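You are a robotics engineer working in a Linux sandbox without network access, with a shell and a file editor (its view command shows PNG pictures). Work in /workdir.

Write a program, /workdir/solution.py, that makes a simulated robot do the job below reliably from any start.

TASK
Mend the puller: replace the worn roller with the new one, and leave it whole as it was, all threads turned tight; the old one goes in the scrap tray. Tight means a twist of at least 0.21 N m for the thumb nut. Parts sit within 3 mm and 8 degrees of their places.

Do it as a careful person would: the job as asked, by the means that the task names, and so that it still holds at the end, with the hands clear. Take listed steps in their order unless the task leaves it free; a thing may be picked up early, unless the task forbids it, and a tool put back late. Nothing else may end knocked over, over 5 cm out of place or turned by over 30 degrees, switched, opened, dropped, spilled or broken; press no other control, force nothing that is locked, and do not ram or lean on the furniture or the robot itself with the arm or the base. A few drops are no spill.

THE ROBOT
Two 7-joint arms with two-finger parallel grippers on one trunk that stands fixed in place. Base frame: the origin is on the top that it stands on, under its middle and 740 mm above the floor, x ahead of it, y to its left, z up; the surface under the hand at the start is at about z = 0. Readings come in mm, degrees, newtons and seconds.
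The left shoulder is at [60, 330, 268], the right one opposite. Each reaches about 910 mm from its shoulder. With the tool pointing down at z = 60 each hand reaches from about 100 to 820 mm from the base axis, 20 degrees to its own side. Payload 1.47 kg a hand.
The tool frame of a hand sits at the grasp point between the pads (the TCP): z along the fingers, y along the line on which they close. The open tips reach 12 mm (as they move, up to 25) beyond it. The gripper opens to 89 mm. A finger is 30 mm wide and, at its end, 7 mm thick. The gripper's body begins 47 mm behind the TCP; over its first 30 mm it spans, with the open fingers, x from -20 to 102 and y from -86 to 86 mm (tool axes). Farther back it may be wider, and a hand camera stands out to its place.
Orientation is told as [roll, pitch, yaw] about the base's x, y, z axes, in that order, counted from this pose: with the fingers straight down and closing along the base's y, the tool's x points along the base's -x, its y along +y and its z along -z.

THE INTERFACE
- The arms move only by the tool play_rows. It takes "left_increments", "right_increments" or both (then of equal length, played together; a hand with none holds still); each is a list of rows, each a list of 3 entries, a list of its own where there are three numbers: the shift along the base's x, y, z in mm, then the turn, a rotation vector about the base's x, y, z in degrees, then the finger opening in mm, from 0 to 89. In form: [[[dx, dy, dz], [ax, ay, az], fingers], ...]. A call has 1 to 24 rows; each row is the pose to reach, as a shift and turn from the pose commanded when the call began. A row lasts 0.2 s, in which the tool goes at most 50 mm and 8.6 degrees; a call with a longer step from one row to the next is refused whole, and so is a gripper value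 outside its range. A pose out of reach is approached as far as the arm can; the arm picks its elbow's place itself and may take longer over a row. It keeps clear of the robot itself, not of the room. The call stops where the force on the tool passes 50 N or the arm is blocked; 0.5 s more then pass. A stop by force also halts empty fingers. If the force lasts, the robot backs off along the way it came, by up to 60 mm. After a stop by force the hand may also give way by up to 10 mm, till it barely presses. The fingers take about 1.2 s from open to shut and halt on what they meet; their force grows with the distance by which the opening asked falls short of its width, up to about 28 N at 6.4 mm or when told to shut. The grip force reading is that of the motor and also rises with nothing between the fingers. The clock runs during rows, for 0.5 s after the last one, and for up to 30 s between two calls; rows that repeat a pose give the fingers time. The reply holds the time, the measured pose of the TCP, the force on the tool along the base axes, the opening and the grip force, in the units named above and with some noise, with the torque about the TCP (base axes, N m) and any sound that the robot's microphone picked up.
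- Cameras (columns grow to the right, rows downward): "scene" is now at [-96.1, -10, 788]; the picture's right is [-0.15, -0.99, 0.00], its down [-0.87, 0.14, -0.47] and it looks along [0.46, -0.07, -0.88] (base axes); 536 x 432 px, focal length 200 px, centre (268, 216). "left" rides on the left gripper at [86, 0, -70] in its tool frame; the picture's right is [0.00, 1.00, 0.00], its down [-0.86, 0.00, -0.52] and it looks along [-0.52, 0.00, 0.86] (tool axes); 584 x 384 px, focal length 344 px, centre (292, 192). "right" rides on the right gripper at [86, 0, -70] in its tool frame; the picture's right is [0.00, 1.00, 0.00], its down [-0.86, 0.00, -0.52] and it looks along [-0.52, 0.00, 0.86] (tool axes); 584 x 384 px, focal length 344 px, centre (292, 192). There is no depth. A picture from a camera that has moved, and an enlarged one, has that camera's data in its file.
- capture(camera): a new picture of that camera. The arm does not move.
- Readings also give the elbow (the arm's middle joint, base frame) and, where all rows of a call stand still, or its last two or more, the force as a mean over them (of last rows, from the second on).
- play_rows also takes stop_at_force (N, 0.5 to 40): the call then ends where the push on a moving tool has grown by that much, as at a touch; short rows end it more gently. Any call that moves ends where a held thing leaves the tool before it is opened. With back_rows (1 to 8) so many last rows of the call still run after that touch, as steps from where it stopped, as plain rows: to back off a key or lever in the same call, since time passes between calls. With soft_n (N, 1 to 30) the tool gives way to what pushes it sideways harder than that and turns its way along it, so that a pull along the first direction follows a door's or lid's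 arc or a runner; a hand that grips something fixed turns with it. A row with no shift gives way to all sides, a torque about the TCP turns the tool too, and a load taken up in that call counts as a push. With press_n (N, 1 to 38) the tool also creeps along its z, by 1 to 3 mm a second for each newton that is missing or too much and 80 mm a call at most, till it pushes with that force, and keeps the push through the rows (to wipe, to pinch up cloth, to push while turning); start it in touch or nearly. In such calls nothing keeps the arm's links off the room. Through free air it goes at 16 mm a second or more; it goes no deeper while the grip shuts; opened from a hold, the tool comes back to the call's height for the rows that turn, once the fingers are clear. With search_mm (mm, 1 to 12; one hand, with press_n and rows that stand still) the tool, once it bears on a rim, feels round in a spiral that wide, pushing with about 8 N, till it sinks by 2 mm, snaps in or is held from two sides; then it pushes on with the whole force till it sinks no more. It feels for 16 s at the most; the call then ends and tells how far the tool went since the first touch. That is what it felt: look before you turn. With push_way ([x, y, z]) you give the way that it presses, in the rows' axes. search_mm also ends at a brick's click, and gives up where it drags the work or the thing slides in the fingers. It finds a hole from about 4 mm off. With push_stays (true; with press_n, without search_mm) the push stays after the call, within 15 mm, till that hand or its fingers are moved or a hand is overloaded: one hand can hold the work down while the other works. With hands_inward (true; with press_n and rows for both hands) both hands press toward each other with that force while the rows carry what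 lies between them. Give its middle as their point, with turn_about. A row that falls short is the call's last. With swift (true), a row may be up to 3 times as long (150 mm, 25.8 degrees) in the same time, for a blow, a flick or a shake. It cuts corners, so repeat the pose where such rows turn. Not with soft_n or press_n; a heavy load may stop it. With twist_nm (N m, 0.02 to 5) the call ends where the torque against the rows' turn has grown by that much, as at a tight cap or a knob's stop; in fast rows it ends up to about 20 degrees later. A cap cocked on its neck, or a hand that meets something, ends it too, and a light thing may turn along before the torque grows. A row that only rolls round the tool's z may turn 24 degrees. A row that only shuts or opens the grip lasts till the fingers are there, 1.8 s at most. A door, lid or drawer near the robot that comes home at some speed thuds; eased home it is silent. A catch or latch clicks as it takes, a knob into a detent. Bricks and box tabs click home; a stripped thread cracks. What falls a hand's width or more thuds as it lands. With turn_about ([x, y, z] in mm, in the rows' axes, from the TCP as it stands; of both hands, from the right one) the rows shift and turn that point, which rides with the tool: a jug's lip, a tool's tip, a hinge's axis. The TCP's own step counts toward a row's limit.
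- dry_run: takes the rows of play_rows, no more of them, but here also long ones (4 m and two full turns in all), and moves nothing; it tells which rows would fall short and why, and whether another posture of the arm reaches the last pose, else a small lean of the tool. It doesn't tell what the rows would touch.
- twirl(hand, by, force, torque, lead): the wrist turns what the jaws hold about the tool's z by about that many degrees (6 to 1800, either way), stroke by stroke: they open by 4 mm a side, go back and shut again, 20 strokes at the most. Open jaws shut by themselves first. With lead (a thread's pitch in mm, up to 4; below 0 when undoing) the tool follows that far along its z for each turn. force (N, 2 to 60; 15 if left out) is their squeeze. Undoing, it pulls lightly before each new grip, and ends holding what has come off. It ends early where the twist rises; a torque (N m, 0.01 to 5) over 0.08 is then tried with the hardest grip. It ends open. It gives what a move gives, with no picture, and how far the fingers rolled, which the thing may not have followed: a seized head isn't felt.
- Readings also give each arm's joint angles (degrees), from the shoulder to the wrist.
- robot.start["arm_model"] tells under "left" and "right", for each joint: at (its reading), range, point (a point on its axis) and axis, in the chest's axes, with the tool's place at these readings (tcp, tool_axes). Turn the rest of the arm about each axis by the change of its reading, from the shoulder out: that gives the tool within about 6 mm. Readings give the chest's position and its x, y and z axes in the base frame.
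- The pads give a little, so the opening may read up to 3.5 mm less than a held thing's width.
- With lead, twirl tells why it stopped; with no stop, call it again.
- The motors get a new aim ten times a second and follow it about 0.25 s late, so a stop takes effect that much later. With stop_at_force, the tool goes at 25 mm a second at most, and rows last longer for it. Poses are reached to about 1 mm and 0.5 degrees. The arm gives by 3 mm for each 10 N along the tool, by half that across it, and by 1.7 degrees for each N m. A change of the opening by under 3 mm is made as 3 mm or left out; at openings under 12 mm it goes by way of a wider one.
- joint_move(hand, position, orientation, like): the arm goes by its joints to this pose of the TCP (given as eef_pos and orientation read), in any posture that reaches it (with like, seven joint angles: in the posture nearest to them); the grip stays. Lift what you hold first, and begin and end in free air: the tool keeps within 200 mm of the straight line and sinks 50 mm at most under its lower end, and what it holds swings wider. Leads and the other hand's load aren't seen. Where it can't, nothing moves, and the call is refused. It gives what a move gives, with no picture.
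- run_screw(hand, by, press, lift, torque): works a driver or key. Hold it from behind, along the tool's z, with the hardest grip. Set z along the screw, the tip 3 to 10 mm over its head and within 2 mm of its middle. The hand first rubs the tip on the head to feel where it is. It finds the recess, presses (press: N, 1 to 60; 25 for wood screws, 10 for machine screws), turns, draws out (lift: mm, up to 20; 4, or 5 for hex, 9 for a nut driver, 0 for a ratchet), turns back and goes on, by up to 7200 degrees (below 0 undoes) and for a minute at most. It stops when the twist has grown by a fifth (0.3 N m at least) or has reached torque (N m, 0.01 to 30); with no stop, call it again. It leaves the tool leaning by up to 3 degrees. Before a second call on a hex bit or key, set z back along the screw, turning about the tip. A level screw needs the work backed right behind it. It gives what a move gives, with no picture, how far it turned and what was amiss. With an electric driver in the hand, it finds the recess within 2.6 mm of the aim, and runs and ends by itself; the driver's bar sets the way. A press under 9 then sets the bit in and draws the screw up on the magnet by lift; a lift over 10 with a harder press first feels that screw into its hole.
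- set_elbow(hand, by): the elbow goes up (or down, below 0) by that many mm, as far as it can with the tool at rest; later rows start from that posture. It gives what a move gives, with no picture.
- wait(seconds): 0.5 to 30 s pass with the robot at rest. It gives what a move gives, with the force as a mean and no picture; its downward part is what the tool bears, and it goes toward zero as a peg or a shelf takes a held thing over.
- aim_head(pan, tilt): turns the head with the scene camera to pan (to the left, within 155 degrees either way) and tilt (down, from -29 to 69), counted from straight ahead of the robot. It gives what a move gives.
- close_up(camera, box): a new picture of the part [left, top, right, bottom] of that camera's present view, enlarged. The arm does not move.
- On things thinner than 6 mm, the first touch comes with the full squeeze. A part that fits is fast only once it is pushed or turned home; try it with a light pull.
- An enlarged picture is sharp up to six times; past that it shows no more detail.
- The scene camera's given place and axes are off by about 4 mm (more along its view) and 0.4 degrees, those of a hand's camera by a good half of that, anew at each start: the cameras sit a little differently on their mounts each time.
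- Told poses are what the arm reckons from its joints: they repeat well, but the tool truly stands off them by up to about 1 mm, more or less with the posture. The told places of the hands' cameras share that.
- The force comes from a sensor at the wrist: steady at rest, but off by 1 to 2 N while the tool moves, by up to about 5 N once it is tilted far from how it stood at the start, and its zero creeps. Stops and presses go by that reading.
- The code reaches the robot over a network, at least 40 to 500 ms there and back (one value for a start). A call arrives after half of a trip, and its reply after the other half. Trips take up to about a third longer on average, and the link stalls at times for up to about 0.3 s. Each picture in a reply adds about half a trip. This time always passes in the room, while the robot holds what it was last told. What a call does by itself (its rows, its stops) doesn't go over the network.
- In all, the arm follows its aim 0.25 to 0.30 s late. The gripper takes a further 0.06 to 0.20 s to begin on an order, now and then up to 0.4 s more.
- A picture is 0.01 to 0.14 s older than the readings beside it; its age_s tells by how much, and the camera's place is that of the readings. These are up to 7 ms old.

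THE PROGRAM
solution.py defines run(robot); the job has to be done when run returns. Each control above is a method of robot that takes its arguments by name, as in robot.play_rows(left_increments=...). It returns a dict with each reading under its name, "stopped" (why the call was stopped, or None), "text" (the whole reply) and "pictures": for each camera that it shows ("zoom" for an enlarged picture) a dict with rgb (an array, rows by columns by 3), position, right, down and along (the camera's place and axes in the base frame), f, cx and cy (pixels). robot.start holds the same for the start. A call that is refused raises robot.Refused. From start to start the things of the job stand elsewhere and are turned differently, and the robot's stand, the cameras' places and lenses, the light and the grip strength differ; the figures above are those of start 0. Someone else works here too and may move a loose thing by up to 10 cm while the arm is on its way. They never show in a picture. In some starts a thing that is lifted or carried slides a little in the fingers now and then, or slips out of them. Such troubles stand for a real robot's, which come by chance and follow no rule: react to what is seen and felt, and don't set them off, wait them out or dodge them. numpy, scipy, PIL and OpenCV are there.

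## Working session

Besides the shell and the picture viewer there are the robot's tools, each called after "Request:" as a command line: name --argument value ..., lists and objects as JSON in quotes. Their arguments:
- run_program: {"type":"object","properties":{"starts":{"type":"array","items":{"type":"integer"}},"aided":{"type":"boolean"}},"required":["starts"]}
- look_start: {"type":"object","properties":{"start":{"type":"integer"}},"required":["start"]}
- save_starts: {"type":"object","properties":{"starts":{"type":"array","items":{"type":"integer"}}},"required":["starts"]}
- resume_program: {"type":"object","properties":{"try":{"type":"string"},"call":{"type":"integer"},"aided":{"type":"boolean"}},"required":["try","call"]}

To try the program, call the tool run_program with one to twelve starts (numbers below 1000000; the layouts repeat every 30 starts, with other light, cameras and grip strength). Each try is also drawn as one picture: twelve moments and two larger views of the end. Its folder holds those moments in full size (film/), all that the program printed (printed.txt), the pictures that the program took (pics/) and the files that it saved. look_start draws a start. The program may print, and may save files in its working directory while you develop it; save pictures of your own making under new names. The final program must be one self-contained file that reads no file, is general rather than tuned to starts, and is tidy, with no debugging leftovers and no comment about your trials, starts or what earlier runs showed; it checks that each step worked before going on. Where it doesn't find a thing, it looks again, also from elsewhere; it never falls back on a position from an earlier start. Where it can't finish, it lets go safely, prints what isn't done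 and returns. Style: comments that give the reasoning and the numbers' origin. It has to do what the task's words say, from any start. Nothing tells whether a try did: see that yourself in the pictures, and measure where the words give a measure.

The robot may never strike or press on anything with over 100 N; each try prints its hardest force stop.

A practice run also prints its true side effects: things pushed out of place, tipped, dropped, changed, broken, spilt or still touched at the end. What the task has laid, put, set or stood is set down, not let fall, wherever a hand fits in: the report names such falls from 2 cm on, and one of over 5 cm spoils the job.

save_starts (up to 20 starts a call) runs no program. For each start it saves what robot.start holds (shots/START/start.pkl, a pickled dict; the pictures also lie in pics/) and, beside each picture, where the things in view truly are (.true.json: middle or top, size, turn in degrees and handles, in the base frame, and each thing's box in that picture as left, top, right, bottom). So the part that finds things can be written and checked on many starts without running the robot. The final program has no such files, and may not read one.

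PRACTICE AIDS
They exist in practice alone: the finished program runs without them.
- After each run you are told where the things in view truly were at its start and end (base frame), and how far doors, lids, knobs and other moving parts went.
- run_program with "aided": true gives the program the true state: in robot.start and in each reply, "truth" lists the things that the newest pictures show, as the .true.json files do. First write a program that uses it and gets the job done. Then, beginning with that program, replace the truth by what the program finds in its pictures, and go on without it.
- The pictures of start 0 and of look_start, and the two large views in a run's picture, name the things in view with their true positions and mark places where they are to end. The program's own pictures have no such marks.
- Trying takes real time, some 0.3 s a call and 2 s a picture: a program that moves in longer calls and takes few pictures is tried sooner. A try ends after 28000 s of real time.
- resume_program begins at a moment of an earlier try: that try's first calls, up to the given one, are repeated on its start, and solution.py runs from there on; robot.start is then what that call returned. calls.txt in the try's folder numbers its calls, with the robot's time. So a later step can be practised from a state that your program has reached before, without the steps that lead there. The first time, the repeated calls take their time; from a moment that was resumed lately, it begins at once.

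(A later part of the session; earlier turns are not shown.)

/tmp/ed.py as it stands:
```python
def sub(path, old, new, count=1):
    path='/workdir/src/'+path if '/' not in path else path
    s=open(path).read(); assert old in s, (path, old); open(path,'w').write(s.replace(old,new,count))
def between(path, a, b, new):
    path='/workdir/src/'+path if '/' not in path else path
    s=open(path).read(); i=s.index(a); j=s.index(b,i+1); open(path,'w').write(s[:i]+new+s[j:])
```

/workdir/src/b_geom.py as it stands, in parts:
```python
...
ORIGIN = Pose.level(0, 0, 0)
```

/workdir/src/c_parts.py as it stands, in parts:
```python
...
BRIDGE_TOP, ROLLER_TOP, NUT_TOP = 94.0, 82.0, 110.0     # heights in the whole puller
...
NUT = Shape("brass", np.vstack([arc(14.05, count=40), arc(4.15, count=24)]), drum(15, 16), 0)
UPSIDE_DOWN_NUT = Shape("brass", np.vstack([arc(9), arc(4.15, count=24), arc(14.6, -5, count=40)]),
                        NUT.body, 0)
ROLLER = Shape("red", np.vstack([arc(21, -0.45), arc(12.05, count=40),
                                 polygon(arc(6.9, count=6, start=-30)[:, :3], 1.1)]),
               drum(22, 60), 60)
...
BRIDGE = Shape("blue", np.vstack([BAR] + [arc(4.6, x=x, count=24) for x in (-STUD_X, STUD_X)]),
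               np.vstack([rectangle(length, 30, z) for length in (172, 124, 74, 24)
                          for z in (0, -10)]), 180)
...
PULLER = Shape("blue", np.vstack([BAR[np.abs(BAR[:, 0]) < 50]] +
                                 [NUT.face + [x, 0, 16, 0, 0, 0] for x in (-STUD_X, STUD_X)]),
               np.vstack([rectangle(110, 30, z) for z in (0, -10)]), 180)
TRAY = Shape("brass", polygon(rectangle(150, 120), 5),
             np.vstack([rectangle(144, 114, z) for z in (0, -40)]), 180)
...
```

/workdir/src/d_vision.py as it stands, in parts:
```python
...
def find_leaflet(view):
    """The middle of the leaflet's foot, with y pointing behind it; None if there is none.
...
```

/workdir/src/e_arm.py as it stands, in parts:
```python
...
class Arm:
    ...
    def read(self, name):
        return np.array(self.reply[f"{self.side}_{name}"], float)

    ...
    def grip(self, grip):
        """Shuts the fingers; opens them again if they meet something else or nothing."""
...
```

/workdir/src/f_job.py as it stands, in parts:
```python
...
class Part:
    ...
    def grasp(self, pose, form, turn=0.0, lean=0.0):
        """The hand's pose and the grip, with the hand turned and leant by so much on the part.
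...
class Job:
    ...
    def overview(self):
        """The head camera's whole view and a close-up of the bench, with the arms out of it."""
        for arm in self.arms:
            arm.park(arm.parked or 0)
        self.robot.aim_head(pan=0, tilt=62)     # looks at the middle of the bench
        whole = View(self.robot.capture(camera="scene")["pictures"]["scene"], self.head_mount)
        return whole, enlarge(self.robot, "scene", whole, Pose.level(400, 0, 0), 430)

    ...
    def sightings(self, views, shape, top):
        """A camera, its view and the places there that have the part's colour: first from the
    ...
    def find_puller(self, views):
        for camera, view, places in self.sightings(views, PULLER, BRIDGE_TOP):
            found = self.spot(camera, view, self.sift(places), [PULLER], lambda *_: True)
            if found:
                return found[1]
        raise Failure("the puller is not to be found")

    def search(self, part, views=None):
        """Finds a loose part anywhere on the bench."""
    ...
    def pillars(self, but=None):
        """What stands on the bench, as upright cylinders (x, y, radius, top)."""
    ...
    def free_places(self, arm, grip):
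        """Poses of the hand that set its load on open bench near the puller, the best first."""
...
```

```bash
cd /workdir; sed -n 1,420p src/f_job.py
```

```text
# ------------------------------------------------------------------------------ the job

TRIES = 6
STROKE, STROKE_FROM = 230.0, 65.0       # the wrist's sweep for a nut keeps 40 degrees off its stops
STROKE_RISE = PITCH * STROKE / 360
THREAD = 7.0                            # a nut rests this far over its seat where its thread starts
PIN_TOPS = {NUT: 108.0, BRIDGE: 108.0, ROLLER: 92.0}    # of the studs and the shaft
# The nuts need 0.21 N m. One that was turned to a reading of 0.3 holds 0.25, and the fingers
# slip from about 0.4 on; the second figure is for a weak grip.
TORQUES = (0.36, 0.36, 0.29, 0.29)
# What to try where a part is held up: its holes have 1 mm of play, the roller's hexagon 7 degrees.
SHIFTS = [np.r_[point, 0, 0, 0] for radius in (1, 2) for point in arc(radius, count=6)[:, :3]]
TWISTS = [np.r_[0, 0, 0, 0, 0, sign * angle] for angle in range(5, 31, 5) for sign in (1, -1)]


@dataclass(eq=False)
class Part:
    name: str
    shape: Shape
    depth: float = 0        # of a grip's middle under the top face
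    seat: Pose = None       # its place in the puller's frame
    scrap: bool = False     # then it need not be stood up if it has fallen over
    lift: float = 0         # how far over its seat it was last seen on its pins
    pose: Pose = None       # where it was last seen loose; None in the puller or in a hand
    form: Shape = None      # how it rests there
    mistaken: tuple = ()    # places where it seemed to be till a hand's camera looked

    def grasp(self, pose, form, turn=0.0, lean=0.0):
        """The hand's pose and the grip, with the hand turned and leant by so much on the part.

        The tips go 12 mm past the grip's middle, or till 2 mm over what the part rests on; a
        leaning pad, 30 mm wide, takes the part nearer to its low corner.
        """
        turned = pose.spun(turn)
        width = np.ptp(spin(-turn).apply(form.body)[:, 1])
        depth = self.depth if form is self.shape else form.height / 2
        middle = Pose(pose.back(-depth).at, turned.turn * pitch(lean))
        sine, _, cosine = pitch(lean).apply(UP)
        aside = 10 * sine
        room = form.height - depth - 2 - abs(sine) * (15 - abs(aside))
        hand = middle * Pose.level(-aside, 0, TIPS - min(12, room / cosine))
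        pose = form.turned_like(pose, turned)
        if isinstance(form, Heap):      # it is let go askew, which topples a bridge on its edge
            pose = Pose(pose.at, turned.turn * Rotation.from_euler("x", 25, degrees=True)
                        * spin(pose.yaw - turned.yaw))
        elif form is not self.shape and not self.scrap and lean <= 0 \
                and abs(wrap(pose.yaw - turned.yaw)) < 1:
            # From over its top end, the hand can give it a quarter turn towards upright.
            forms = FORMS[self.shape]
            form = forms[forms.index(form) - 1]
            pose = Pose(middle.at, turned.turn * pitch(-90)).back(form.height / 2)
        return hand, Grip(self, form, hand.inverse() * pose, width)


class Job:
    def __init__(self, robot):
        self.robot = robot
        self.arms = [Arm(robot, "left"), Arm(robot, "right")]
        self.main = None            # the arm on the tray's side works at the puller
        self.puller = self.leaflet = None
        self.head_mount = np.zeros(6)
        self.kept_free = []         # pillars that keep a place for the bridge
        self.nuts = [Part("thumb nut", NUT, 8, Pose.level(x, 0, NUT_TOP - BRIDGE_TOP))
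                     for x in (STUD_X, -STUD_X)]
        self.bridge = Part("bridge", BRIDGE, 5, ORIGIN)
        seat = Pose.level(SHAFT_X, 0, ROLLER_TOP - BRIDGE_TOP)
        self.worn = Part("worn roller", ROLLER, 20, seat, scrap=True)
        self.new = Part("new roller", ROLLER, 20, seat)
        self.tray = Part("scrap tray", TRAY)
        self.parts = self.nuts + [self.bridge, self.worn, self.new, self.tray]

    # ---- finding things

    def overview(self):
        """The head camera's whole view and a close-up of the bench, with the arms out of it."""
        for arm in self.arms:
            arm.park(arm.parked or 0)
        self.robot.aim_head(pan=0, tilt=62)     # looks at the middle of the bench
        whole = View(self.robot.capture(camera="scene")["pictures"]["scene"], self.head_mount)
        return whole, enlarge(self.robot, "scene", whole, Pose.level(400, 0, 0), 430)

    def on_leaflet(self, at):
        """Whether a thing seen there would be only one of the leaflet's drawings."""
        if self.leaflet is None:
            return False
        along, behind, _ = self.leaflet.inverse().place(at)
        return behind > 10 and abs(along) < 210 + 0.25 * behind

    def others(self, part=None):
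        """Form and pose of each other part whose place is known, loose or in the puller."""
        others = [other for other in self.parts if other is not part]
        if self.worn.pose or part is self.worn:     # the rollers have one seat between them
            others = [other for other in others if other.pose or other is not self.worn]
        return [(other.form, other.pose) if other.pose else (other.shape, self.puller * other.seat)
                for other in others if other.pose or self.puller and other.seat]

    def could_be(self, part):
        """A test that tells this part from those that look like it."""
        twins = [pose.back(-form.height / 2).at for form, pose in self.others(part)
                 if form.colour == part.shape.colour and form is not TRAY]

        def accept(view, form, pose):
            middle = pose.back(-form.height / 2).at
            if self.on_leaflet(pose.at) or any(view.apart(middle, twin) < 18 for twin in twins):
                return False
            roller = pose * form.upright
            if part.shape is ROLLER and gap(roller.inverse().place(view.eye), ORIGIN.at) > 60:
                return (redness(view, roller, 30) < 0.5) == (part is self.worn)  # the black band
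            return True
        return accept

    def sightings(self, views, shape, top):
        """A camera, its view and the places there that have the part's colour: first from the
        head, then from the hands, which go over the bench for what the head cannot see."""
        whole, bench = views or self.overview()
        yield "scene", whole, patches(bench, shape, top) + patches(whole, shape, top)
        for y, x in itertools.product((-80, 80, -240, 240, -400, 400), (200, 340, 480)):
            arm = self.arms[0 if y > 100 else 1]
            hand = self.use(arm).hand_at(np.array([x, y, PARKED]), 180)
            arm.rise(PARKED)
            if arm.reaches([hand]):
                arm.go(hand)
                view = arm.view()
                yield arm.side, view, patches(view, shape, top)

    def spot(self, camera, view, places, forms, accept):
        """Looks closely at each of the places; gives the form and pose found, or None."""
        for near in places:
            if view.shows(view.project(near.at)):
                close = enlarge(self.robot, camera, view, near, forms[0].radius + 60)
                found = recognise(close, forms, near, 45, accept)
                if found:
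                    return found
        return None

    def sift(self, places):
        """The first few places that are neither on the leaflet nor the same as an earlier one."""
        return [near for k, near in enumerate(places) if not self.on_leaflet(near.at)
                and all(gap(near.at, earlier.at) > 20 for earlier in places[:k])][:6]

    def find_puller(self, views):
        for camera, view, places in self.sightings(views, PULLER, BRIDGE_TOP):
            found = self.spot(camera, view, self.sift(places), [PULLER], lambda *_: True)
            if found:
                return found[1]
        raise Failure("the puller is not to be found")

    def search(self, part, views=None):
        """Finds a loose part anywhere on the bench."""
        top, could_be = part.shape.height, self.could_be(part)
        # At the tray, which is yellow, a nut makes no patch of its own.
        round_tray = [self.tray.pose.at_height(top) * Pose.level(x, y, 0)
                      for x in (0, -80, 80) for y in (0, -70, 70)] if part.shape is NUT else []

        def accept(view, form, pose):
            return could_be(view, form, pose) and all(gap(pose.at, at) > 15 for at in part.mistaken)

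        for camera, view, places in self.sightings(views, part.shape, top):
            places = self.sift(places)
            found = self.spot(camera, view, places + round_tray, FORMS[part.shape], accept) \
                or self.find_heap(part, view, places)
            if found:
                part.form, part.pose = found
                return
        raise Failure(f"the {part.name} is not to be found")

    def find_heap(self, part, view, places):
        """Looks from three sides at each patch of the part's colour that no known thing makes."""
        if part is self.tray:
            return None
        # The worn roller's orange can pass for red or brass. Their places are good to 10 mm.
        alike = [pose.place(form.body + 10 * np.sign(form.body - form.body.mean(0)))
                 for form, pose in self.others(part)
                 if part.shape is not BRIDGE and form.colour in (part.shape.colour, "red")]
        for near in places:
            middle = near.back(-part.shape.height / 2).at[None]
            if not any(view.hits(view.cover(other), middle)[0] for other in alike):
                arm = min(self.arms, key=lambda arm: gap(arm.shoulder, near.at)
                          - 300 * (arm is self.main))
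                views = []
                for wrist in (60, 180, 300):    # the camera stands 170 mm out, and looks back
                    hand = arm.hand_at(near.at_height(HOVER + 60).at, wrist) * Pose.level(-85, 0, 0)
                    way = self.way(arm, hand)
                    if arm.reaches(way):
                        arm.go(*way)
                        views.append(arm.view())
                found = carve(views, part.shape, near, alike) if len(views) > 1 else None
                if found:
                    return found
        return None

    def look(self, arm, part, reach):
        """Finds a loose part anew with the hand camera, near where it was; tells whether it did."""
        view = arm.view()
        found = recognise(view, FORMS[part.shape], part.pose.at_height(part.shape.height), reach,
                          self.could_be(part))
        if found:
            part.form, pose = found
            if part.form is ROLLER:     # the bore's corners need more pixels
                close = enlarge(self.robot, arm.side, view, pose, 30)
                pose = fit([close], ROLLER, pose, STANDING)[0]
            part.pose = part.form.turned_like(pose, part.pose)
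        return found is not None

    def height_on_pins(self, view, part):
        """How far the part stands over its seat in the puller; None if it is not there."""
        seat = self.puller * part.seat
        pose = fit_height(view, part.shape, seat, range(0, 25, 4), ON_PINS)
        if pose is None:
            return None
        part.pose, part.lift = None, max(pose.at[2] - seat.at[2], 0)
        return part.lift

    def inspect(self, part):
        """Looks down at the part's seat, and tells its height there as above."""
        arm = self.main
        self.travel(arm, arm.along((self.puller * part.seat).at_height(HOVER)))
        return self.height_on_pins(arm.view(), part)

    def survey(self):
        """Finds everything roughly from the head, then the puller exactly from the hand."""
        views = self.overview()
        self.leaflet = find_leaflet(views[1])
        self.puller = rough = self.find_puller(views)
        self.search(self.tray, views if all(arm.parked is not None for arm in self.arms) else None)
        self.search(self.new, views if all(arm.parked is not None for arm in self.arms) else None)
        self.main = min(self.arms, key=lambda arm: gap(arm.shoulder, self.tray.pose.at))
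        self.calibrate(self.main)
        # The head camera is up to 12 mm off at the bench; the puller tells by how much.
        error = self.puller.at - rough.at
        self.head_mount[:3] += views[0].axes @ error
        for pose in (self.leaflet, self.tray.pose, self.new.pose):
            if pose:
                pose.at = pose.at + error
        # The bridge needs the most room, so its place is chosen before the nuts take theirs.
        _, grip = self.bridge.grasp(ORIGIN, BRIDGE)
        self.kept_free = BRIDGE.pillars(self.free_places(self.main, grip)[0] * grip.held)

    def calibrate(self, arm):
        """Fits the puller and the camera's mount together, from three sides.

        The mount's error turns with the hand and the puller does not, which tells them apart.
        The puller's x is made to point at the worn roller, the red one of the two.
        """
        middle = arm.along(self.puller.at_height(HOVER + 10))
        views, poses = [], []
        for turn in (-90, 0, 90):
            way = self.way(arm, middle.spun(turn))
            if arm.reaches(way):
                arm.go(*way)
                views.append(arm.view())
                pose = propose(views[-1], PULLER, self.puller, 30, 1)[0]
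                poses.append(fit(views[-1:], PULLER, pose, STANDING)[0])
        if len(views) > 1:
            guess = Pose((poses[0].at + poses[-1].at) / 2, poses[0].turn)
            puller, mount, quality = fit(views, PULLER, guess, STANDING, MOUNT_ERROR,
                                         (6, 5, 4, 3, 2, 1.2, 0.8, 0.8))
        if len(views) < 2 or quality < 0.8:
            raise Failure("the puller cannot be measured")
        arm.mount = mount
        self.puller = max((puller, puller.spun(180)), key=lambda end: sum(
            redness(view, end * self.worn.seat, depth) for view in views for depth in (5, 50)))

    # ---- room for the hand

    def use(self, arm):
        for other in self.arms:
            if other is not arm:
                other.park(100)
            elif arm.parked:
                arm.park(0)
        return arm

    def pillars(self, but=None):
        """What stands on the bench, as upright cylinders (x, y, radius, top)."""
        rows = [(0, 0, 70, 130)] + [(*arm.shoulder[:2], 70, 130) for arm in self.arms]
        # Along the puller: base plate and tabs, posts, knurled roller, gear and shaft.
        fixed = [(x, 44 if abs(x) < 90 else 18, 15) for x in range(-112, 113, 16)]
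        fixed += [(x, 10, PIN_TOPS[NUT]) for x in (-STUD_X, STUD_X)]
        fixed += [(-SHAFT_X, 24, ROLLER_TOP), (SHAFT_X, 24, 24)]
        fixed += [(x, 8, PIN_TOPS[ROLLER]) for x in (-SHAFT_X, SHAFT_X)]
        rows += [(*self.puller.place([x, 0, 0])[:2], radius, top) for x, radius, top in fixed]
        if self.leaflet:    # 420 wide, 265 high, leaning back by 1 in 2; a brush can topple it
            rows += [(*self.leaflet.place([x, z / 2, 0])[:2], 25, z + 30)
                     for x in range(-210, 211, 30) for z in range(0, 265, 43)]
        for form, pose in self.others(but):
            rows += form.pillars(pose)
        return np.array(rows, float)

    def way(self, arm, goal):
        """Up, across and down to the goal; no higher than the hand and its load need to pass."""
        points, load = hand_points(self.use(arm).opening), arm.load
        if load:
            points = np.vstack([points, load.held.place(load.form.body)])
        pillars = self.pillars(load and load.part)
        for z in np.arange(goal.at[2], max(PARKED, goal.at[2]) + 40, 20):
            start, end = arm.aim.at_height(max(arm.aim.at[2], z)), goal.at_height(z)
            if all(clearance(pose.place(points), pillars) > 0 for pose in arm.route(start, end)):
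                break
        return [start] * bool(z > arm.aim.at[2] + 2) + [end] * bool(z > goal.at[2]) + [goal]

    def travel(self, arm, goal):
        arm.go(*self.way(arm, goal))

    def free_places(self, arm, grip):
        """Poses of the hand that set its load on open bench near the puller, the best first."""
        pillars, points = self.pillars(grip.part), hand_points(grip.opening)
        if self.bridge.pose is None and grip.part is not self.bridge and self.kept_free:
            pillars = np.vstack([pillars, self.kept_free])
        # The hand cannot lie flatter than 65 degrees; the part settles the rest by itself.
        rest = Pose(grip.form.height * UP, pitch(min(0, 65 - grip.held.tilt)))
        hand = rest * grip.held.inverse()
        lowest = np.vstack([hand.place(points), rest.place(grip.form.body)])[:, 2].min()
        hand, footprint = hand.raised(-lowest), grip.form.body * [1, 1, 0]
        places = []
        for x, y in itertools.product(range(100, 500, 20), range(-480, 481, 20)):
            at = np.array([x, y, 0.0])
            # Within easy reach, out of the tray, and not so far back that the leaflet is between.
            if all(gap(at, other.shoulder) > 250 for other in self.arms) \
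                    and all(gap(at, user.shoulder) < 640 for user in (arm, self.main)) \
                    and gap(at, self.puller.at) < 330 and gap(at, self.tray.pose.at) > 80 \
                    and not (self.leaflet and self.leaflet.inverse().place(at)[1] > -60):
                for wrist in range(90, 271, 18):
                    foot = arm.hand_at(at, wrist)
                    strain = max(abs(wrist - 180), abs(wrap(wrist + hand.yaw - 180)))
                    berth = clearance(foot.place(footprint), pillars)
                    if berth > 8 and strain < 140:
                        score = min(berth, 40) - gap(at, self.puller.at) / 15 - strain / 20
                        places.append((score, foot * hand))
        places = [(score + min(2 * room, room / 2, 10), hand)
                  for score, hand in sorted(places, key=lambda place: -place[0])[:500]
                  for room in [clearance(hand.place(points), pillars)]]
        if not places:
            raise Failure(f"there is no room for the {grip.part.name}")
        return [hand for _, hand in sorted(places, key=lambda place: -place[0])]

    def is_final(self, arm, grip):
        """Whether this grip can take the part straight to where it belongs."""
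        return arm is self.main and grip.held.tilt < 1 \
            and (grip.form is grip.part.shape or grip.part.scrap)

    def best_grasp(self, part, failed):
        """An arm, a turn and a lean for a grip on the loose part, with room and within reach."""
        pillars, options = self.pillars(part), []
        for choice in itertools.product(self.arms, part.form.grip_turns, (0, 15, -15, 30, -30, 45)):
            arm, turn, lean = choice
            hand, grip = part.grasp(part.pose, part.form, turn, lean)
            room = clearance(hand.place(hand_points(grip.opening)), pillars)
            strain = abs(arm.wrist(hand) - 180)
            if strain < 150 and grip.width < 75 and room > -15:     # a touch only stops the hand
                score = min(3 * room, room, 15) - strain / 30 - grip.held.tilt / 5 \
                    - abs(lean) / 30 - grip.width / 10 - 20 * failed.count(choice) \
                    + 15 * (arm is self.main) + 15 * self.is_final(arm, grip) \
                    + 30 * (grip.form is not part.form) \
                    + 5 * (part is self.bridge and turn == 0)       # the way round that it was
                options.append((score, choice, hand))
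        for _, choice, hand in sorted(options, key=lambda option: -option[0]):
            if choice[0].reaches(self.way(choice[0], above(hand)) + [hand]):
                return choice
        raise Failure(f"no hand can get at the {part.name}")

    # ---- picking up and putting down

    def pick(self, part):
        """Grips a loose part and gives the arm that holds it."""
        failed = []
        for _ in range(2 * TRIES):
            arm, turn, lean = self.best_grasp(part, failed)
            if self.approach(arm, part, turn, lean):
                hand, grip = part.grasp(part.pose, part.form, turn, lean)
                short = arm.sink(hand, 5, way=-hand.axis)
                # If the tips keep landing early, the part lies on something, like the base plate.
                if 3 <= short < 16 and (len(failed) > 1 or isinstance(part.form, Heap)):
                    arm.go(arm.aim.back(4))
                    short = 0
                if short < 3 and arm.grip(grip):
                    part.pose, part.mistaken = None, ()
                    return arm
                failed.append((arm, turn, lean))
                arm.go(above(arm.aim))
                if isinstance(part.form, Heap):
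                    self.search(part)
        raise Failure(f"the {part.name} cannot be picked up")

    def approach(self, arm, part, turn, lean):
        """Brings the open fingers to 50 mm from the grip; tells whether the part is as planned.

        Someone may shift the part meanwhile, so it is looked at from above and again from close.
        """
        form = part.form
        hand, grip = part.grasp(part.pose, form, turn, lean)
        self.travel(arm, above(hand))
        arm.fingers(grip.opening)
        for far in (True, False):
            before = part.pose
            if not self.look(arm, part, 130 if far else 20) and far and not isinstance(form, Heap):
                part.mistaken += (before.at,)
                self.search(part)
                return False
            if part.form is not form or gap(part.pose.at, before.at) > 15 \
                    or abs(wrap(part.pose.yaw - before.yaw)) > 12:
                return False
            distance = (arm.aim.at - hand.at) @ hand.axis
            hand, _ = part.grasp(part.pose, form, turn, lean)
            arm.go(hand.back(distance))
            if far and arm.sink(hand.back(50), way=-hand.axis) > 2:
                return False
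        return True

    def set_down(self, arm, hand):
        """Lowers the load till it rests, and lets go; not if something holds it up early.

        A load may have slid down in the fingers, and a heap's underside is only guessed.
        """
        grip = arm.load
        doubt = 35 if isinstance(grip.form, Heap) else 0
        if arm.sink(hand, 12, 5 + doubt) > 15 + doubt:
            return False
```

```bash
cd /workdir; sed -n 421,900p src/f_job.py
```

```text
        pose = arm.pose * grip.held
        grip.part.form = grip.form
        grip.part.pose = Pose.level(*pose.at[:2], grip.form.height, pose.yaw)
        arm.let_go()
        return True

    def put_down(self, arm):
        """Sets the load on a free place of the bench, if may be one that it gets to low down."""
        places, tried = self.free_places(arm, arm.load), []
        for detour, hand in itertools.product((25, PARKED), places[:150]):
            if all(gap(hand.at, other.at) > 30 or abs(wrap(hand.yaw - other.yaw)) > 30
                   for other in tried):
                way = self.way(arm, hand.raised(CLEAR))
                if way[0].at[2] < max(hand.at[2] + CLEAR, arm.aim.at[2]) + detour:
                    tried.append(hand)
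                    if arm.reaches(way + [hand]):
                        arm.go(*way)
                        if self.set_down(arm, hand):
                            return
        raise Failure(f"there is no room to put the {arm.load.part.name} down")

    def fetch(self, part):
        """Gets the part into a final grip, by way of a free place on the bench where need be."""
        for _ in range(TRIES):
            arm = self.pick(part) if part.pose else self.lift_off(part)
            if self.is_final(arm, arm.load):
                return arm
            self.put_down(arm)
        raise Failure(f"the {part.name} cannot be got into a good grip")

    # ---- taking apart

    def reach_down(self, part, yaw):
        """Brings the open fingers round a part in the puller, and gives the grip."""
        arm = self.main
        place = Pose.level(*(self.puller * part.seat).at, yaw).raised(part.lift)
        hand, grip = part.grasp(place, part.shape)
        self.travel(arm, hand.at_height(HOVER))
        arm.fingers(grip.opening)
        arm.go(hand.raised(45))
        if arm.sink(hand, 5) > 2.5:
            raise Failure(f"the fingers do not get round the {part.name}")
        return grip

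    def regrip(self, nut, wrist, height):
        """Lets the nut go, swings the hand back and grips again, height over the nut's seat."""
        arm = self.main
        hand, grip = nut.grasp(arm.hand_at((self.puller * nut.seat).at + height * UP, wrist), NUT)
        arm.fingers(grip.width + 10)
        if abs(wrist - arm.wrist(arm.aim)) > 3:
            arm.roll(wrist - arm.wrist(arm.aim), hand.at[2] - arm.aim.at[2])
        if np.linalg.norm(arm.aim.at - hand.at) > 0.3 or arm.aim.tilt > 0.3:
            arm.go(hand)
        if not arm.grip(grip):
            raise Dropped(nut)

    def unscrew(self, nut):
        """Turns the nut off in strokes, the hand rising with the thread, till a pull frees it."""
        arm = self.main
        self.reach_down(nut, arm.hand_at((self.puller * nut.seat).at, STROKE_FROM).yaw)
        height = min(nut.lift, THREAD)
        for _ in range(25):         # 10 strokes do if the fingers never slip
            self.regrip(nut, STROKE_FROM, height)
            arm.roll(STROKE, STROKE_RISE)
            if abs(arm.read("moment")[2]) < 0.1:        # else it is still fast and they slipped
                height = min(height + STROKE_RISE, THREAD + 0.5)
            if height > THREAD:
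                before = arm.read("contact_force")[2]
                arm.play([np.r_[2.5 * UP, 0, 0, 0]])    # against the thread that makes 8 N
                if before - arm.read("contact_force")[2] < 3:
                    return self.draw_off(arm)
        raise Failure("a thumb nut does not come off")

    def draw_off(self, arm):
        """Draws the load up till it is clear of its pins, giving way to them."""
        clear = CLEAR + arm.load.form.height - arm.load.held.at[2]
        for _ in range(TRIES):
            if not arm.feel((clear - arm.aim.at[2]) * UP):
                return arm
            arm.give_way()
        raise Failure(f"the {arm.load.part.name} sticks")

    def lift_off(self, part):
        if part.shape is NUT:
            return self.unscrew(part)
        if not self.main.grip(self.reach_down(part, self.main.along(self.puller).yaw)):
            raise Dropped(part)
        return self.draw_off(self.main)

    def take_off(self, part):
        """Takes a part out of the puller; one that has slipped and leans on it is moved away."""
        if part.pose is None:
            self.put_down(self.lift_off(part))
        elif isinstance(part.form, Heap):
            self.put_down(self.pick(part))
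        if part is self.bridge:
            self.kept_free = []

    def in_tray(self, part):
        middle = part.pose.back(-part.form.height / 2).at
        return np.all(np.abs(self.tray.pose.inverse().place(middle)[:2]) < TRAY.body[0, :2])

    def see_tray(self, arm):
        """Hovers over the tray's middle, wherever someone may have pushed it."""
        for _ in range(TRIES):
            hand = arm.along(self.tray.pose.at_height(HOVER))
            self.travel(arm, hand)
            if not self.look(arm, self.tray, 130):
                self.search(self.tray)
            elif gap(self.tray.pose.at, hand.at) < 12:
                return
        raise Failure("the scrap tray cannot be reached")

    def scrap(self, worn):
        """Sets the worn roller in the tray, and sees that the tray is still round it."""
        for _ in range(TRIES):
            try:
                arm = self.fetch(worn)
            except Failure:
                if worn.pose and self.in_tray(worn):    # it has slipped in, out of the fingers' way
                    return
                raise
            self.see_tray(arm)
            floor = arm.aim.at_height(TRAY_FLOOR + arm.load.form.height - arm.load.held.at[2])
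            if not self.set_down(arm, floor):
                self.put_down(arm)
            self.see_tray(arm)
            if self.in_tray(worn):
                return
        raise Failure("the worn roller cannot be set in the tray")

    # ---- putting together

    def in_hand(self, arm):
        """Measures anew how the load sits in the fingers; gives its pose, or None if not seen."""
        view, grip = arm.view(), arm.load
        guess = view.hand * grip.held
        if grip.form is not BRIDGE:
            view = enlarge(self.robot, arm.side, view, guess.raised(-3), grip.form.radius + 10)
        pose = fit_height(view, grip.form, guess, range(-12, 13, 3), IN_FINGERS)
        if pose:
            pose = grip.form.turned_like(pose, guess)
            grip.held = view.hand.inverse() * pose
        return pose

    def offer(self, part):
        """Fetches a part and lines it up over its pins; gives the hand's pose for its seat."""
        over = PIN_TOPS[part.shape] + 14 - ((self.puller * part.seat).at[2] - part.shape.height)
        for _ in range(TRIES):
            arm = self.fetch(part)
            easy = (arm.hand_at((self.puller * part.seat).at, STROKE_FROM + STROKE)
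                    if part.shape is NUT else arm.along(self.puller))
            seat = part.shape.turned_like(self.puller * part.seat, easy)
            hand = seat * arm.load.held.inverse()
            self.travel(arm, hand.at_height(CLEAR + part.shape.height - arm.load.held.at[2]))
            arm.sink(hand.raised(over))
            for _ in range(3):
                pose = self.in_hand(arm)
                if pose is None:
                    break
                miss = seat.at - pose.at
                turn = wrap(seat.yaw - pose.yaw) if part.shape.symmetry else 0
                hand = Pose.level(*(arm.aim.at + miss), arm.aim.yaw + turn)
                if gap(miss, ORIGIN.at) < 1.2:          # a third of that is this landing's scatter
                    return Pose(hand.at - 0.3 * miss * [1, 1, 0], hand.turn)
                arm.go(hand.raised(over))
            self.put_down(arm)          # it has tilted in the fingers: grip it afresh
        raise Failure(f"the {part.name} keeps sliding in the fingers")

    def lower(self, seated, height, nudges, slow, beyond=0.0, force=TOUCH):
        """Lowers the load over its pins, to that height above the hand's pose for its seat.

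        Where it is held up, and has not just slid in the fingers, it is lifted and nudged.
        """
        arm, goal = self.main, seated.raised(height)
        arm.go(goal.at_height(arm.aim.at[2]))
        for nudge in nudges:
            if arm.sink(goal, slow, beyond, force=force) < 2:
                return
            seen = self.height_on_pins(arm.view(), arm.load.part)
            if seen is not None and seen < height + 1.5:
                return
            arm.go(arm.aim.raised(3), goal.nudged(nudge).at_height(arm.aim.at[2] + 3))
        self.draw_off(arm)
        raise Failure(f"the {arm.load.part.name} does not go down")

    def check_seated(self, part):
        height = self.inspect(part)
        if height is None:
            self.search(part)
        if height is None or height > 2:
            raise Failure(f"the {part.name} is not in its seat")

    def fit_roller(self, roller):
        hand = self.offer(roller)
        self.lower(hand, 55, SHIFTS, 15)                # over the shaft's tip
        self.lower(hand, 10, TWISTS, 18, force=FIRM)    # onto the hexagon, its lowest 20 mm
        self.main.sink(hand, 10, 3, force=FIRM)
        self.main.let_go()
        self.check_seated(roller)

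    def fit_bridge(self, bridge):
        self.lower(self.offer(bridge), 0, SHIFTS, 30, 3)
        self.main.let_go()
        self.check_seated(bridge)

    def screw_on(self, nut):
        arm, height = self.main, THREAD
        self.lower(self.offer(nut), THREAD, SHIFTS, 15, 3)
        for _ in range(25):
            stopped = arm.roll(-STROKE, -STROKE_RISE, twist_nm=0.1)
            height = max(height - STROKE_RISE, 0)
            if stopped:
                seen = self.height_on_pins(arm.view(), nut)
                if seen is not None and seen < 1:
                    self.tighten(arm, nut)
                    return self.check_seated(nut)
            self.regrip(nut, STROKE_FROM + STROKE, height)
        raise Failure("a thumb nut does not screw down")

    def tighten(self, arm, nut):
        for torque in TORQUES:
            self.regrip(nut, 240, 0)
            arm.reply = self.robot.twirl(hand=arm.side, by=90, force=28, torque=torque, lead=PITCH)
            arm.aim, arm.opening = arm.pose, float(arm.read("grip_width"))
            if "rose to the torque" in arm.reply["text"]:
                return arm.let_go()
        raise Failure("a thumb nut does not get tight")

    # ---- the whole

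    def empty_hands(self):
        """Lets go of what is held: in place if it is on its pins, else on the bench."""
        for arm in self.arms:
            if arm.load:
                part, pose = arm.load.part, arm.pose * arm.load.held
                if gap(pose.at, (self.puller * part.seat).at) < 4 \
                        and pose.at[2] - part.shape.height < PIN_TOPS[part.shape] - 4:
                    arm.let_go()
                    self.inspect(part)
                else:
                    self.put_down(arm)
            arm.fingers(arm.opening or 64)
            arm.rise()

    def attempt(self, step, *parts):
        """Does a step, and begins it again from the state that a mishap has left."""
        failures, lost, failed = 0, None, False
        for _ in range(2 * TRIES):
            try:
                self.empty_hands()
                for arm in self.arms if failed else ():
                    arm.park()          # that gives it its usual posture back
                if lost and self.inspect(lost) is None:     # else it has dropped onto its pins
                    self.search(lost)
                lost, failed = None, False
                return step(*parts)
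            except Dropped as dropped:
                lost, = dropped.args
            except (Failure, self.robot.Refused):
                failures, failed = failures + 1, True
                if failures == 3:
                    raise
        raise Failure("things keep slipping out of the fingers")

    def steps(self):
        first, second = self.nuts
        return [("find the parts", self.survey),
                ("take the first nut off", self.take_off, first),
                ("take the second nut off", self.take_off, second),
                ("take the bridge off", self.take_off, self.bridge),
                ("put the worn roller in the tray", self.scrap, self.worn),
                ("fit the new roller", self.fit_roller, self.new),
                ("fit the bridge", self.fit_bridge, self.bridge),
                ("screw the first nut tight", self.screw_on, first),
                ("screw the second nut tight", self.screw_on, second)]


def run(robot):
    job = Job(robot)
    steps = job.steps()
    try:
        while steps:
            job.attempt(*steps[0][1:])
            steps.pop(0)
        print("The puller is mended.")
    except (Failure, robot.Refused) as trouble:
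        print(f"Stopped, as {trouble}. Not done: " + "; ".join(step[0] for step in steps))
    for wind_up in [job.empty_hands] + [arm.park for arm in job.arms]:
        try:
            wind_up()
        except (Failure, Dropped, robot.Refused) as trouble:
            print(f"The hands are not clear: {trouble}")
```

```bash
cd /workdir; cat build.sh dev/harness.py dev/lg.sh dev/plan.py dev/v.py /tmp/ed.py /tmp/s.py
```

```text
#!/bin/bash
cd /workdir
cat src/[a-z]_*.py > solution.py
[ "$1" != final ] && cat dev/harness.py >> solution.py
[ -n "$2" ] && cat $2 >> solution.py
python -c "import ast;ast.parse(open('solution.py').read())" && wc -l solution.py


# ======================================================== development harness (not in the final file)
import time as _time, traceback as _tb
np.set_printoptions(precision=2, suppress=True, linewidth=200)
_log = open("log.txt", "w")
_S = {"n": 0, "t": 0.0, "truth": {}, "job": None}
def _L(*a):
    print("%4d %6.1f" % (_S["n"], _S["t"]), *a, file=_log, flush=True)
def _fmt(x):
    if isinstance(x, Pose): return "<%.2f %.2f %.2f y%.1f t%.1f>" % (*x.at, x.yaw, x.tilt)
    if isinstance(x, Arm): return x.side
    if isinstance(x, Part): return x.name
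    if isinstance(x, Shape): return {NUT: "NUT", ROLLER: "ROLLER", BRIDGE: "BRIDGE", PULLER: "PULLER", TRAY: "TRAY"}.get(x, "LYING")
    if isinstance(x, (tuple, list)): return "(" + " ".join(map(_fmt, x)) + ")"
    if isinstance(x, float): return "%.2f" % x
    if isinstance(x, View): return "view"
    if isinstance(x, Grip): return "grip" + _fmt((x.form, x.held, float(x.width)))
    if isinstance(x, Job): return ""
    if callable(x): return "fn"
    return str(x)
class _Spy:
    def __init__(s, robot): s._r = robot; s.start = robot.start; s.Refused = robot.Refused
    def __getattr__(s, name):
        f = getattr(s._r, name)
        def call(**k):
            _S["n"] += 1
            try: r = f(**k)
            except s.Refused as e:
                _L("  REFUSED", name, e); raise
            _S["t"] = r.get("t", _S["t"])
            side = k.get("hand") or ("left" if "left_increments" in k else "right" if "right_increments" in k else None)
            opts = {a: b for a, b in k.items() if not a.endswith("increments")}
            if name == "dry_run":
                _L("  dry", side, r["text"][:220].replace("\n", " "))
            elif side and side + "_eef_pos" in r:
                rows = k.get(side + "_increments")
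                extra = [l[:150] for l in r["text"].split("\n") if not l.startswith(("t:", "left_", "right_", "chest", "head pan", "left joints", "right joints"))]
                _L("  ", name[:4], side[0], "%d %s %s %g" % (len(rows), np.round(rows[-1][0], 1).tolist(), np.round(rows[-1][1], 1).tolist(), rows[-1][2]) if rows else "", opts or "",
                   "->", r[side + "_eef_pos"], r[side + "_orientation"], "F", r[side + "_contact_force"], "M", r[side + "_moment"][2],
                   "w", r[side + "_grip_width"], "j137", [round(r[side + "_joint angles"][i]) for i in (0, 2, 6)], extra or "")
            else:
                _L("  ", name, opts, "; ".join("%s %s y%s t%s" % (t["name"], t["centre"], t["yaw"], t["tilt"]) for t in r.get("truth", [])
                   if "centre" in t and _S["truth"].get((t["name"], tuple(t["centre"]))) != (t["yaw"], t["tilt"])))
                for t in r.get("truth", []):
                    if "centre" in t: _S["truth"][t["name"], tuple(t["centre"])] = (t["yaw"], t["tilt"])
            return r
        return call
def _wrap(owner, name, enter=False):
    f = getattr(owner, name) if owner else globals()[name]
    def g(*a, **k):
        if enter: _L(">>", name, _fmt(a))
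        try: r = f(*a, **k)
        except Exception as e:
            _L("!!", name, type(e).__name__, _fmt(e.args)); raise
        if name == "fit": _L("   fit", _fmt(a[1]), _fmt(r[0]), "q%.2f" % r[2], r[1] if len(a) > 4 else "")
        elif name == "go": _L("   land", a[0].pose.at - a[-1].at)
        elif r is not None: _L("<<", name, _fmt(a), "=", _fmt(r))
        return r
    if owner: setattr(owner, name, g)
    else: globals()[name] = g
for _n in ("fit", "find_leaflet"): _wrap(None, _n)
for _n in ("go", "sink"): _wrap(Arm, _n)
for _n, _f in list(vars(Job).items()):
    if callable(_f) and _n not in ("__init__", "steps", "along", "on_leaflet", "could_be", "pillars", "use", "regrip", "way", "above", "travel", "free_places", "empty_hands", "attempt", "is_final"):
        _wrap(Job, _n, _n not in ("look", "in_hand", "height_on_pins", "best_grasp", "in_tray"))
_run = run
def run(robot):
    try: _run(_Spy(robot))
    except Exception:
        _L(_tb.format_exc()); print(_tb.format_exc()[-600:])
    print("t=%.0f calls=%d" % (_S["t"], _S["n"]))
#!/bin/bash
# lg.sh RUN FROM TO [width]
awk -v a=$2 -v b=$3 '$1>=a && $1<=b' /workdir/runs/$1/log.txt | sed -e 's/, / /g' -e 's/\.0\([] ]\)/\1/g' -e "s/'stop_at_force': 4/SF/" -e 's/the force on the tool changed[^]]*/TOUCH/' -e 's/  */ /g' | cut -c1-${4:-200}
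exec(open('/workdir/dev/v.py').read())
import pickle,time
class Fake:
    class Refused(Exception): pass
    def __init__(s,n): s.start=pickle.load(open(f'/workdir/shots/{n}/start.pkl','rb'))
class A(Arm):
    def reaches(self,goals): return all(np.linalg.norm(g.place([0,0,247])-self.shoulder)<720 and gap(g.at,self.shoulder)>170 for g in goals)
    def park(self,swivel=0): pass
    def go(self,*goals):
        for g in goals: self.trail+=self.route(self.aim,g); self.aim=g; self.reply=dict(self.reply); self.reply[self.side+'_joint angles']=[0]*6+[self.sign*(self.wrist(g)-180)]
    def sink(self,goal,*a,**k): self.aim=goal; return 0
    def fingers(self,o): self.load=None; self.opening=o
    def rise(self,z=HOVER): self.aim=self.aim.at_height(z)
    @property
    def pose(self): return self.aim if hasattr(self,'aim') else Arm.pose.fget(self)
def job_for(n):
    t=truth(n); r=Fake(n); j=Job(r); j.arms=[A(r,'left'),A(r,'right')]; j.main=j.arms[1]
    for a in j.arms: a.trail=[]
    c=t['bearing bridge']['centre']; j.puller=Pose.level(c[0],c[1],94,90)
    j.tray.form=TRAY; j.tray.pose=Pose.level(c[0]+30,c[1]-270,40,-92)
    c=t['new roller']['centre']; j.new.form=ROLLER; j.new.pose=Pose.level(c[0],c[1],60,t['new roller']['yaw'])
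    l=t['film puller leaflet']; j.leaflet=Pose.level(*l['centre'][:2],0,l['yaw'])*Pose.level(0,-87,0)
    return j
def P(p): return (int((520-p[1])*0.4),int((680-p[0])*0.4))
def show(j,txt):
    im=np.full((290,416,3),255,np.uint8)
    for x,y,r,top in j.pillars(): cv2.circle(im,P((x,y)),int(r*0.4),(int(200-top*0.6),)*3,-1)
    for p in j.main.trail: cv2.circle(im,P(p.at),1,(255,0,0) if p.at[2]>185 else (0,0,255),-1)
    for i,t in enumerate(txt): cv2.putText(im,t,(3,14+14*i),0,0.42,(0,120,0),1)
    return im
if __name__=='__main__':
    ims=[]
    for n in (map(int,sys.argv[1:]) if sys.argv[1:] else range(30)):
        j=job_for(n); arm=j.main; txt=[str(n)]; t0=time.time()
        for part in j.nuts+[j.bridge]:
            seat=j.puller*part.seat
            h=arm.hand_at(seat.at,STROKE_FROM+STROKE) if part.shape is NUT else arm.along(seat)
            hand,grip=part.grasp(h,part.shape); arm.go(hand.at_height(149)); arm.trail=[] if part is j.nuts[0] else arm.trail
            arm.load=grip; arm.opening=0
            try: j.put_down(arm)
            except Failure as e: txt.append('FAIL'); continue
            pil=j.pillars(part); hand=arm.aim.at_height(27)
            txt[0]+=' | %d %d'%(clearance(np.array(part.pillars())[:,:3]*[1,1,0],pil)-6,clearance(hand.place(hand_points(50)),pil))
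        g=[]
        for part in [j.new,j.bridge]+j.nuts:
            try: a,turn,lean=j.best_grasp(part,[]); g.append('%s%d'%(a.side[0],lean))
            except Exception as e: g.append('X')
            keep=part.pose; part.pose=None; part.keep=keep
        for part in [j.new,j.bridge]+j.nuts: part.pose=part.keep
        txt.append(' '.join(g)); print(txt,'%.1fs'%(time.time()-t0)); ims.append(show(j,txt))
    grid(ims,5 if len(ims)>12 else 4,'/tmp/m.png')
import sys; sys.path.insert(0,'/workdir/dev')
from io_ import *
for f in sorted(glob.glob('/workdir/src/[a-z]_*.py')): exec(compile(open(f).read(),f,'exec'))
R='/workdir/runs/'
def draw(view,shape,pose,crop=True,size=400,txt=''):
    px=view.project(pose.place(shape.face[:,:3]))
    if crop:
        c=(px.min(0)+px.max(0))/2; h=(px.max(0)-px.min(0)).max()*0.65
    else: c=view.size/2; h=view.size[0]/2
    k=size/(2*h); M=np.array([[k,0,size/2-k*c[0]],[0,k,size/2-k*c[1]]])
    im=cv2.warpAffine(view.rgb,M,(size,size),flags=cv2.INTER_CUBIC)
    for p in px: cv2.circle(im,tuple(np.clip(np.round((M@[*p,1])*16),-1e5,1e5).astype(int).tolist()),16,(255,0,255),-1,cv2.LINE_AA,4)
    cv2.putText(im,txt,(3,14),0,0.45,(0,0,0),3); cv2.putText(im,txt,(3,14),0,0.45,(255,255,255),1)
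    return im
def ps(p): return '%.2f %.2f %.2f yaw %.2f tilt %.1f'%(*p.at,p.yaw,p.tilt)
import re
np.set_printoptions(precision=2,suppress=True,linewidth=200)
def campose(p): return Pose(np.array(p['position']),Rotation.from_matrix(np.array([p['right'],p['down'],p['along']]).T))
def shots(run):
    """(call number, file, last poses by side, following log lines) for each picture of a run"""
    files=[f for f in sorted(glob.glob(R+run+'/pics/*.png'),key=lambda f:int(os.path.basename(f).split('_')[0])) if not os.path.basename(f).startswith('000_')]
    last={};out=[]
    for l in open(R+run+'/log.txt').read().split('\n'):
        m=re.search(r'(?:play|twir) (\w).*-> (\[.*?\]) (\[.*?\])',l)
        if m: last[m.group(1)]=Pose(np.array(eval(m.group(2))),Rotation.from_euler('xyz',eval(m.group(3)),degrees=True))
        if re.search(r"^ *\d+ +[\d.]+ +(capture|close_up) ",l) and len(out)<len(files): out.append((int(l.split()[0]),files[len(out)],dict(last),[l]))
        elif out: out[-1][3].append(l)
    return out
def sub(path, old, new, count=1):
    path='/workdir/src/'+path if '/' not in path else path
    s=open(path).read(); assert old in s, (path, old); open(path,'w').write(s.replace(old,new,count))
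def between(path, a, b, new):
    path='/workdir/src/'+path if '/' not in path else path
    s=open(path).read(); i=s.index(a); j=s.index(b,i+1); open(path,'w').write(s[:i]+new+s[j:])
import sys; exec(open('/workdir/dev/v.py').read())
run=sys.argv[1]; calls=[int(a) for a in sys.argv[3:]]
ims=[]
for n,f,last,ls in shots(run):
    if n in calls:
        im=cv2.imread(f); im=cv2.resize(im,(584,384)); cv2.putText(im,str(n),(3,16),0,0.6,(0,0,255),2); ims.append(im)
c=int(sys.argv[2])
while len(ims)%c: ims.append(0*ims[0])
cv2.imwrite('/tmp/m.png',np.vstack([np.hstack(ims[i:i+c]) for i in range(0,len(ims),c)]))
```

```bash
cd /workdir; cat > /tmp/e1.py <<'EOF'
exec(open('/tmp/ed.py').read())
f='f_job.py'
sub(f,'''        others = [other for other in self.parts if other is not part]
        if self.worn.pose or part is self.worn:     # the rollers have one seat between them
            others = [other for other in others if other.pose or other is not self.worn]
        return [(other.form, other.pose) if other.pose else (other.shape, self.puller * other.seat)
                for other in others if other.pose or self.puller and other.seat]
''','''        return [(other.form, other.pose) if other.pose else (other.shape, self.puller * other.seat)
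                for other in self.parts if other is not part and (other.pose or other.seat)]
''')
sub(f,'def sightings(self, views, shape, top):','def sightings(self, shape, top):')
sub(f,'whole, bench = views or self.overview()','whole, bench = self.overview()')
sub(f,'''def find_puller(self, views):
        for camera, view, places in self.sightings(views, PULLER, BRIDGE_TOP):''','''def find_puller(self):
        for camera, view, places in self.sightings(PULLER, BRIDGE_TOP):''')
sub(f,'def search(self, part, views=None):','def search(self, part):')
sub(f,'self.sightings(views, part.shape, top)','self.sightings(part.shape, top)')
between(f,'        views = self.overview()\n        self.leaflet','        self.main = min(','''        whole, bench = self.overview()
        self.leaflet = find_leaflet(bench)
        self.puller = rough = self.find_puller()
        self.search(self.tray)
        self.search(self.new)
''')
sub(f,'views[0].axes @ error','whole.axes @ error')
h='/workdir/dev/harness.py'
sub(h,'''return {NUT: "NUT", ROLLER: "ROLLER", BRIDGE: "BRIDGE", PULLER: "PULLER", TRAY: "TRAY"}.get(x, "LYING")''','''return {NUT: "NUT", ROLLER: "ROLLER", BRIDGE: "BRIDGE", PULLER: "PULLER", TRAY: "TRAY", UPSIDE_DOWN_NUT: "UPSIDE"}.get(x, type(x).__name__)''')
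sub(h,'"attempt", "is_final"):','"attempt", "is_final", "others", "sift", "sightings", "spot", "overview"):')
p='/workdir/dev/plan.py'
sub(p,'''    return j
''','''    _,grip=j.bridge.grasp(ORIGIN,BRIDGE); j.main.opening=89
    j.kept_free=BRIDGE.pillars(j.free_places(j.main,grip)[0]*grip.held)
    return j
''')
sub(p,'np.array(part.pillars())','np.array(part.form.pillars(part.pose))')
EOF
python /tmp/e1.py; ./build.sh dev; time python dev/plan.py
```

```text
1587 solution.py
['0 | 52 30 | 54 27 | 39 17', 'r0 r0 r0 r0'] 4.0s
['1 | 60 13 | 59 21 | 42 17', 'r0 r0 r0 r0'] 3.6s
['2 | 82 19 | 85 25 | 47 16', 'r0 r0 r0 r0'] 2.9s
['3 | 57 18 | 40 7 | 36 15', 'r0 r0 r0 r0'] 3.5s
['4 | 60 10 | 48 15 | 47 17', 'r0 r0 r0 r0'] 3.5s
['5 | 53 27 | 50 14 | 39 17', 'r0 r0 r0 r0'] 3.1s
['6 | 52 24 | 60 14 | 38 17', 'r0 r0 r0 r0'] 3.2s
['7 | 52 0 | 40 1 | 32 14', 'r0 r0 r0 r0'] 3.7s
['8 | 50 17 | 57 23 | 41 17', 'r0 r0 r0 r0'] 4.2s
['9 | 54 17 | 70 20 | 43 17', 'r0 r0 r0 r0'] 3.1s
['10 | 54 31 | 54 17 | 53 17', 'r0 r0 r0 r0'] 3.8s
['11 | 60 10 | 58 17 | 49 17', 'r0 r0 r0 r0'] 3.7s
['12 | 48 25 | 48 16 | 39 17', 'r0 r0 r0 r0'] 3.8s
['13 | 48 16 | 56 17 | 39 17', 'r0 r0 r0 r0'] 3.9s
['14 | 50 17 | 50 16 | 44 17', 'r0 r0 r0 r0'] 4.3s
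['15 | 48 14 | 53 1 | 47 17', 'r0 r0 r0 r0'] 3.9s
['16 | 56 17 | 49 19 | 41 17', 'r0 r0 r0 r0'] 2.9s
['17 | 50 17 | 50 17 | 41 17', 'r0 r0 r0 r0'] 4.2s
['18 | 60 21 | 60 5 | 38 6', 'r0 r0 r0 r0'] 3.2s
['19 | 46 22 | 50 16 | 42 17', 'r0 r0 r0 r0'] 3.8s
['20 | 48 15 | 50 27 | 40 17', 'r0 r0 r0 r0'] 3.6s
['21 | 52 16 | 94 36 | 52 19', 'r0 r0 r0 r0'] 3.2s
['22 | 54 17 | 52 11 | 39 14', 'r0 r0 r0 r0'] 3.1s
['23 | 60 17 | 48 20 | 70 20', 'r0 r0 r0 r0'] 3.8s
['24 | 51 14 | 64 31 | 42 22', 'r0 r0 r0 r0'] 3.1s
['25 | 76 19 | 85 22 | 42 16', 'r0 r0 r0 r0'] 2.9s
['26 | 48 20 | 48 15 | 42 19', 'r0 r0 r0 r0'] 3.7s
['27 | 52 17 | 48 17 | 53 32', 'r0 r0 r0 r0'] 2.9s
['28 | 54 15 | 54 14 | 43 17', 'r0 r0 r0 r0'] 3.5s
['29 | 60 5 | 41 27 | 44 16', 'r0 r0 r0 r0'] 3.2s
real	2m3.338s
user	1m49.514s
sys	0m13.729s
```

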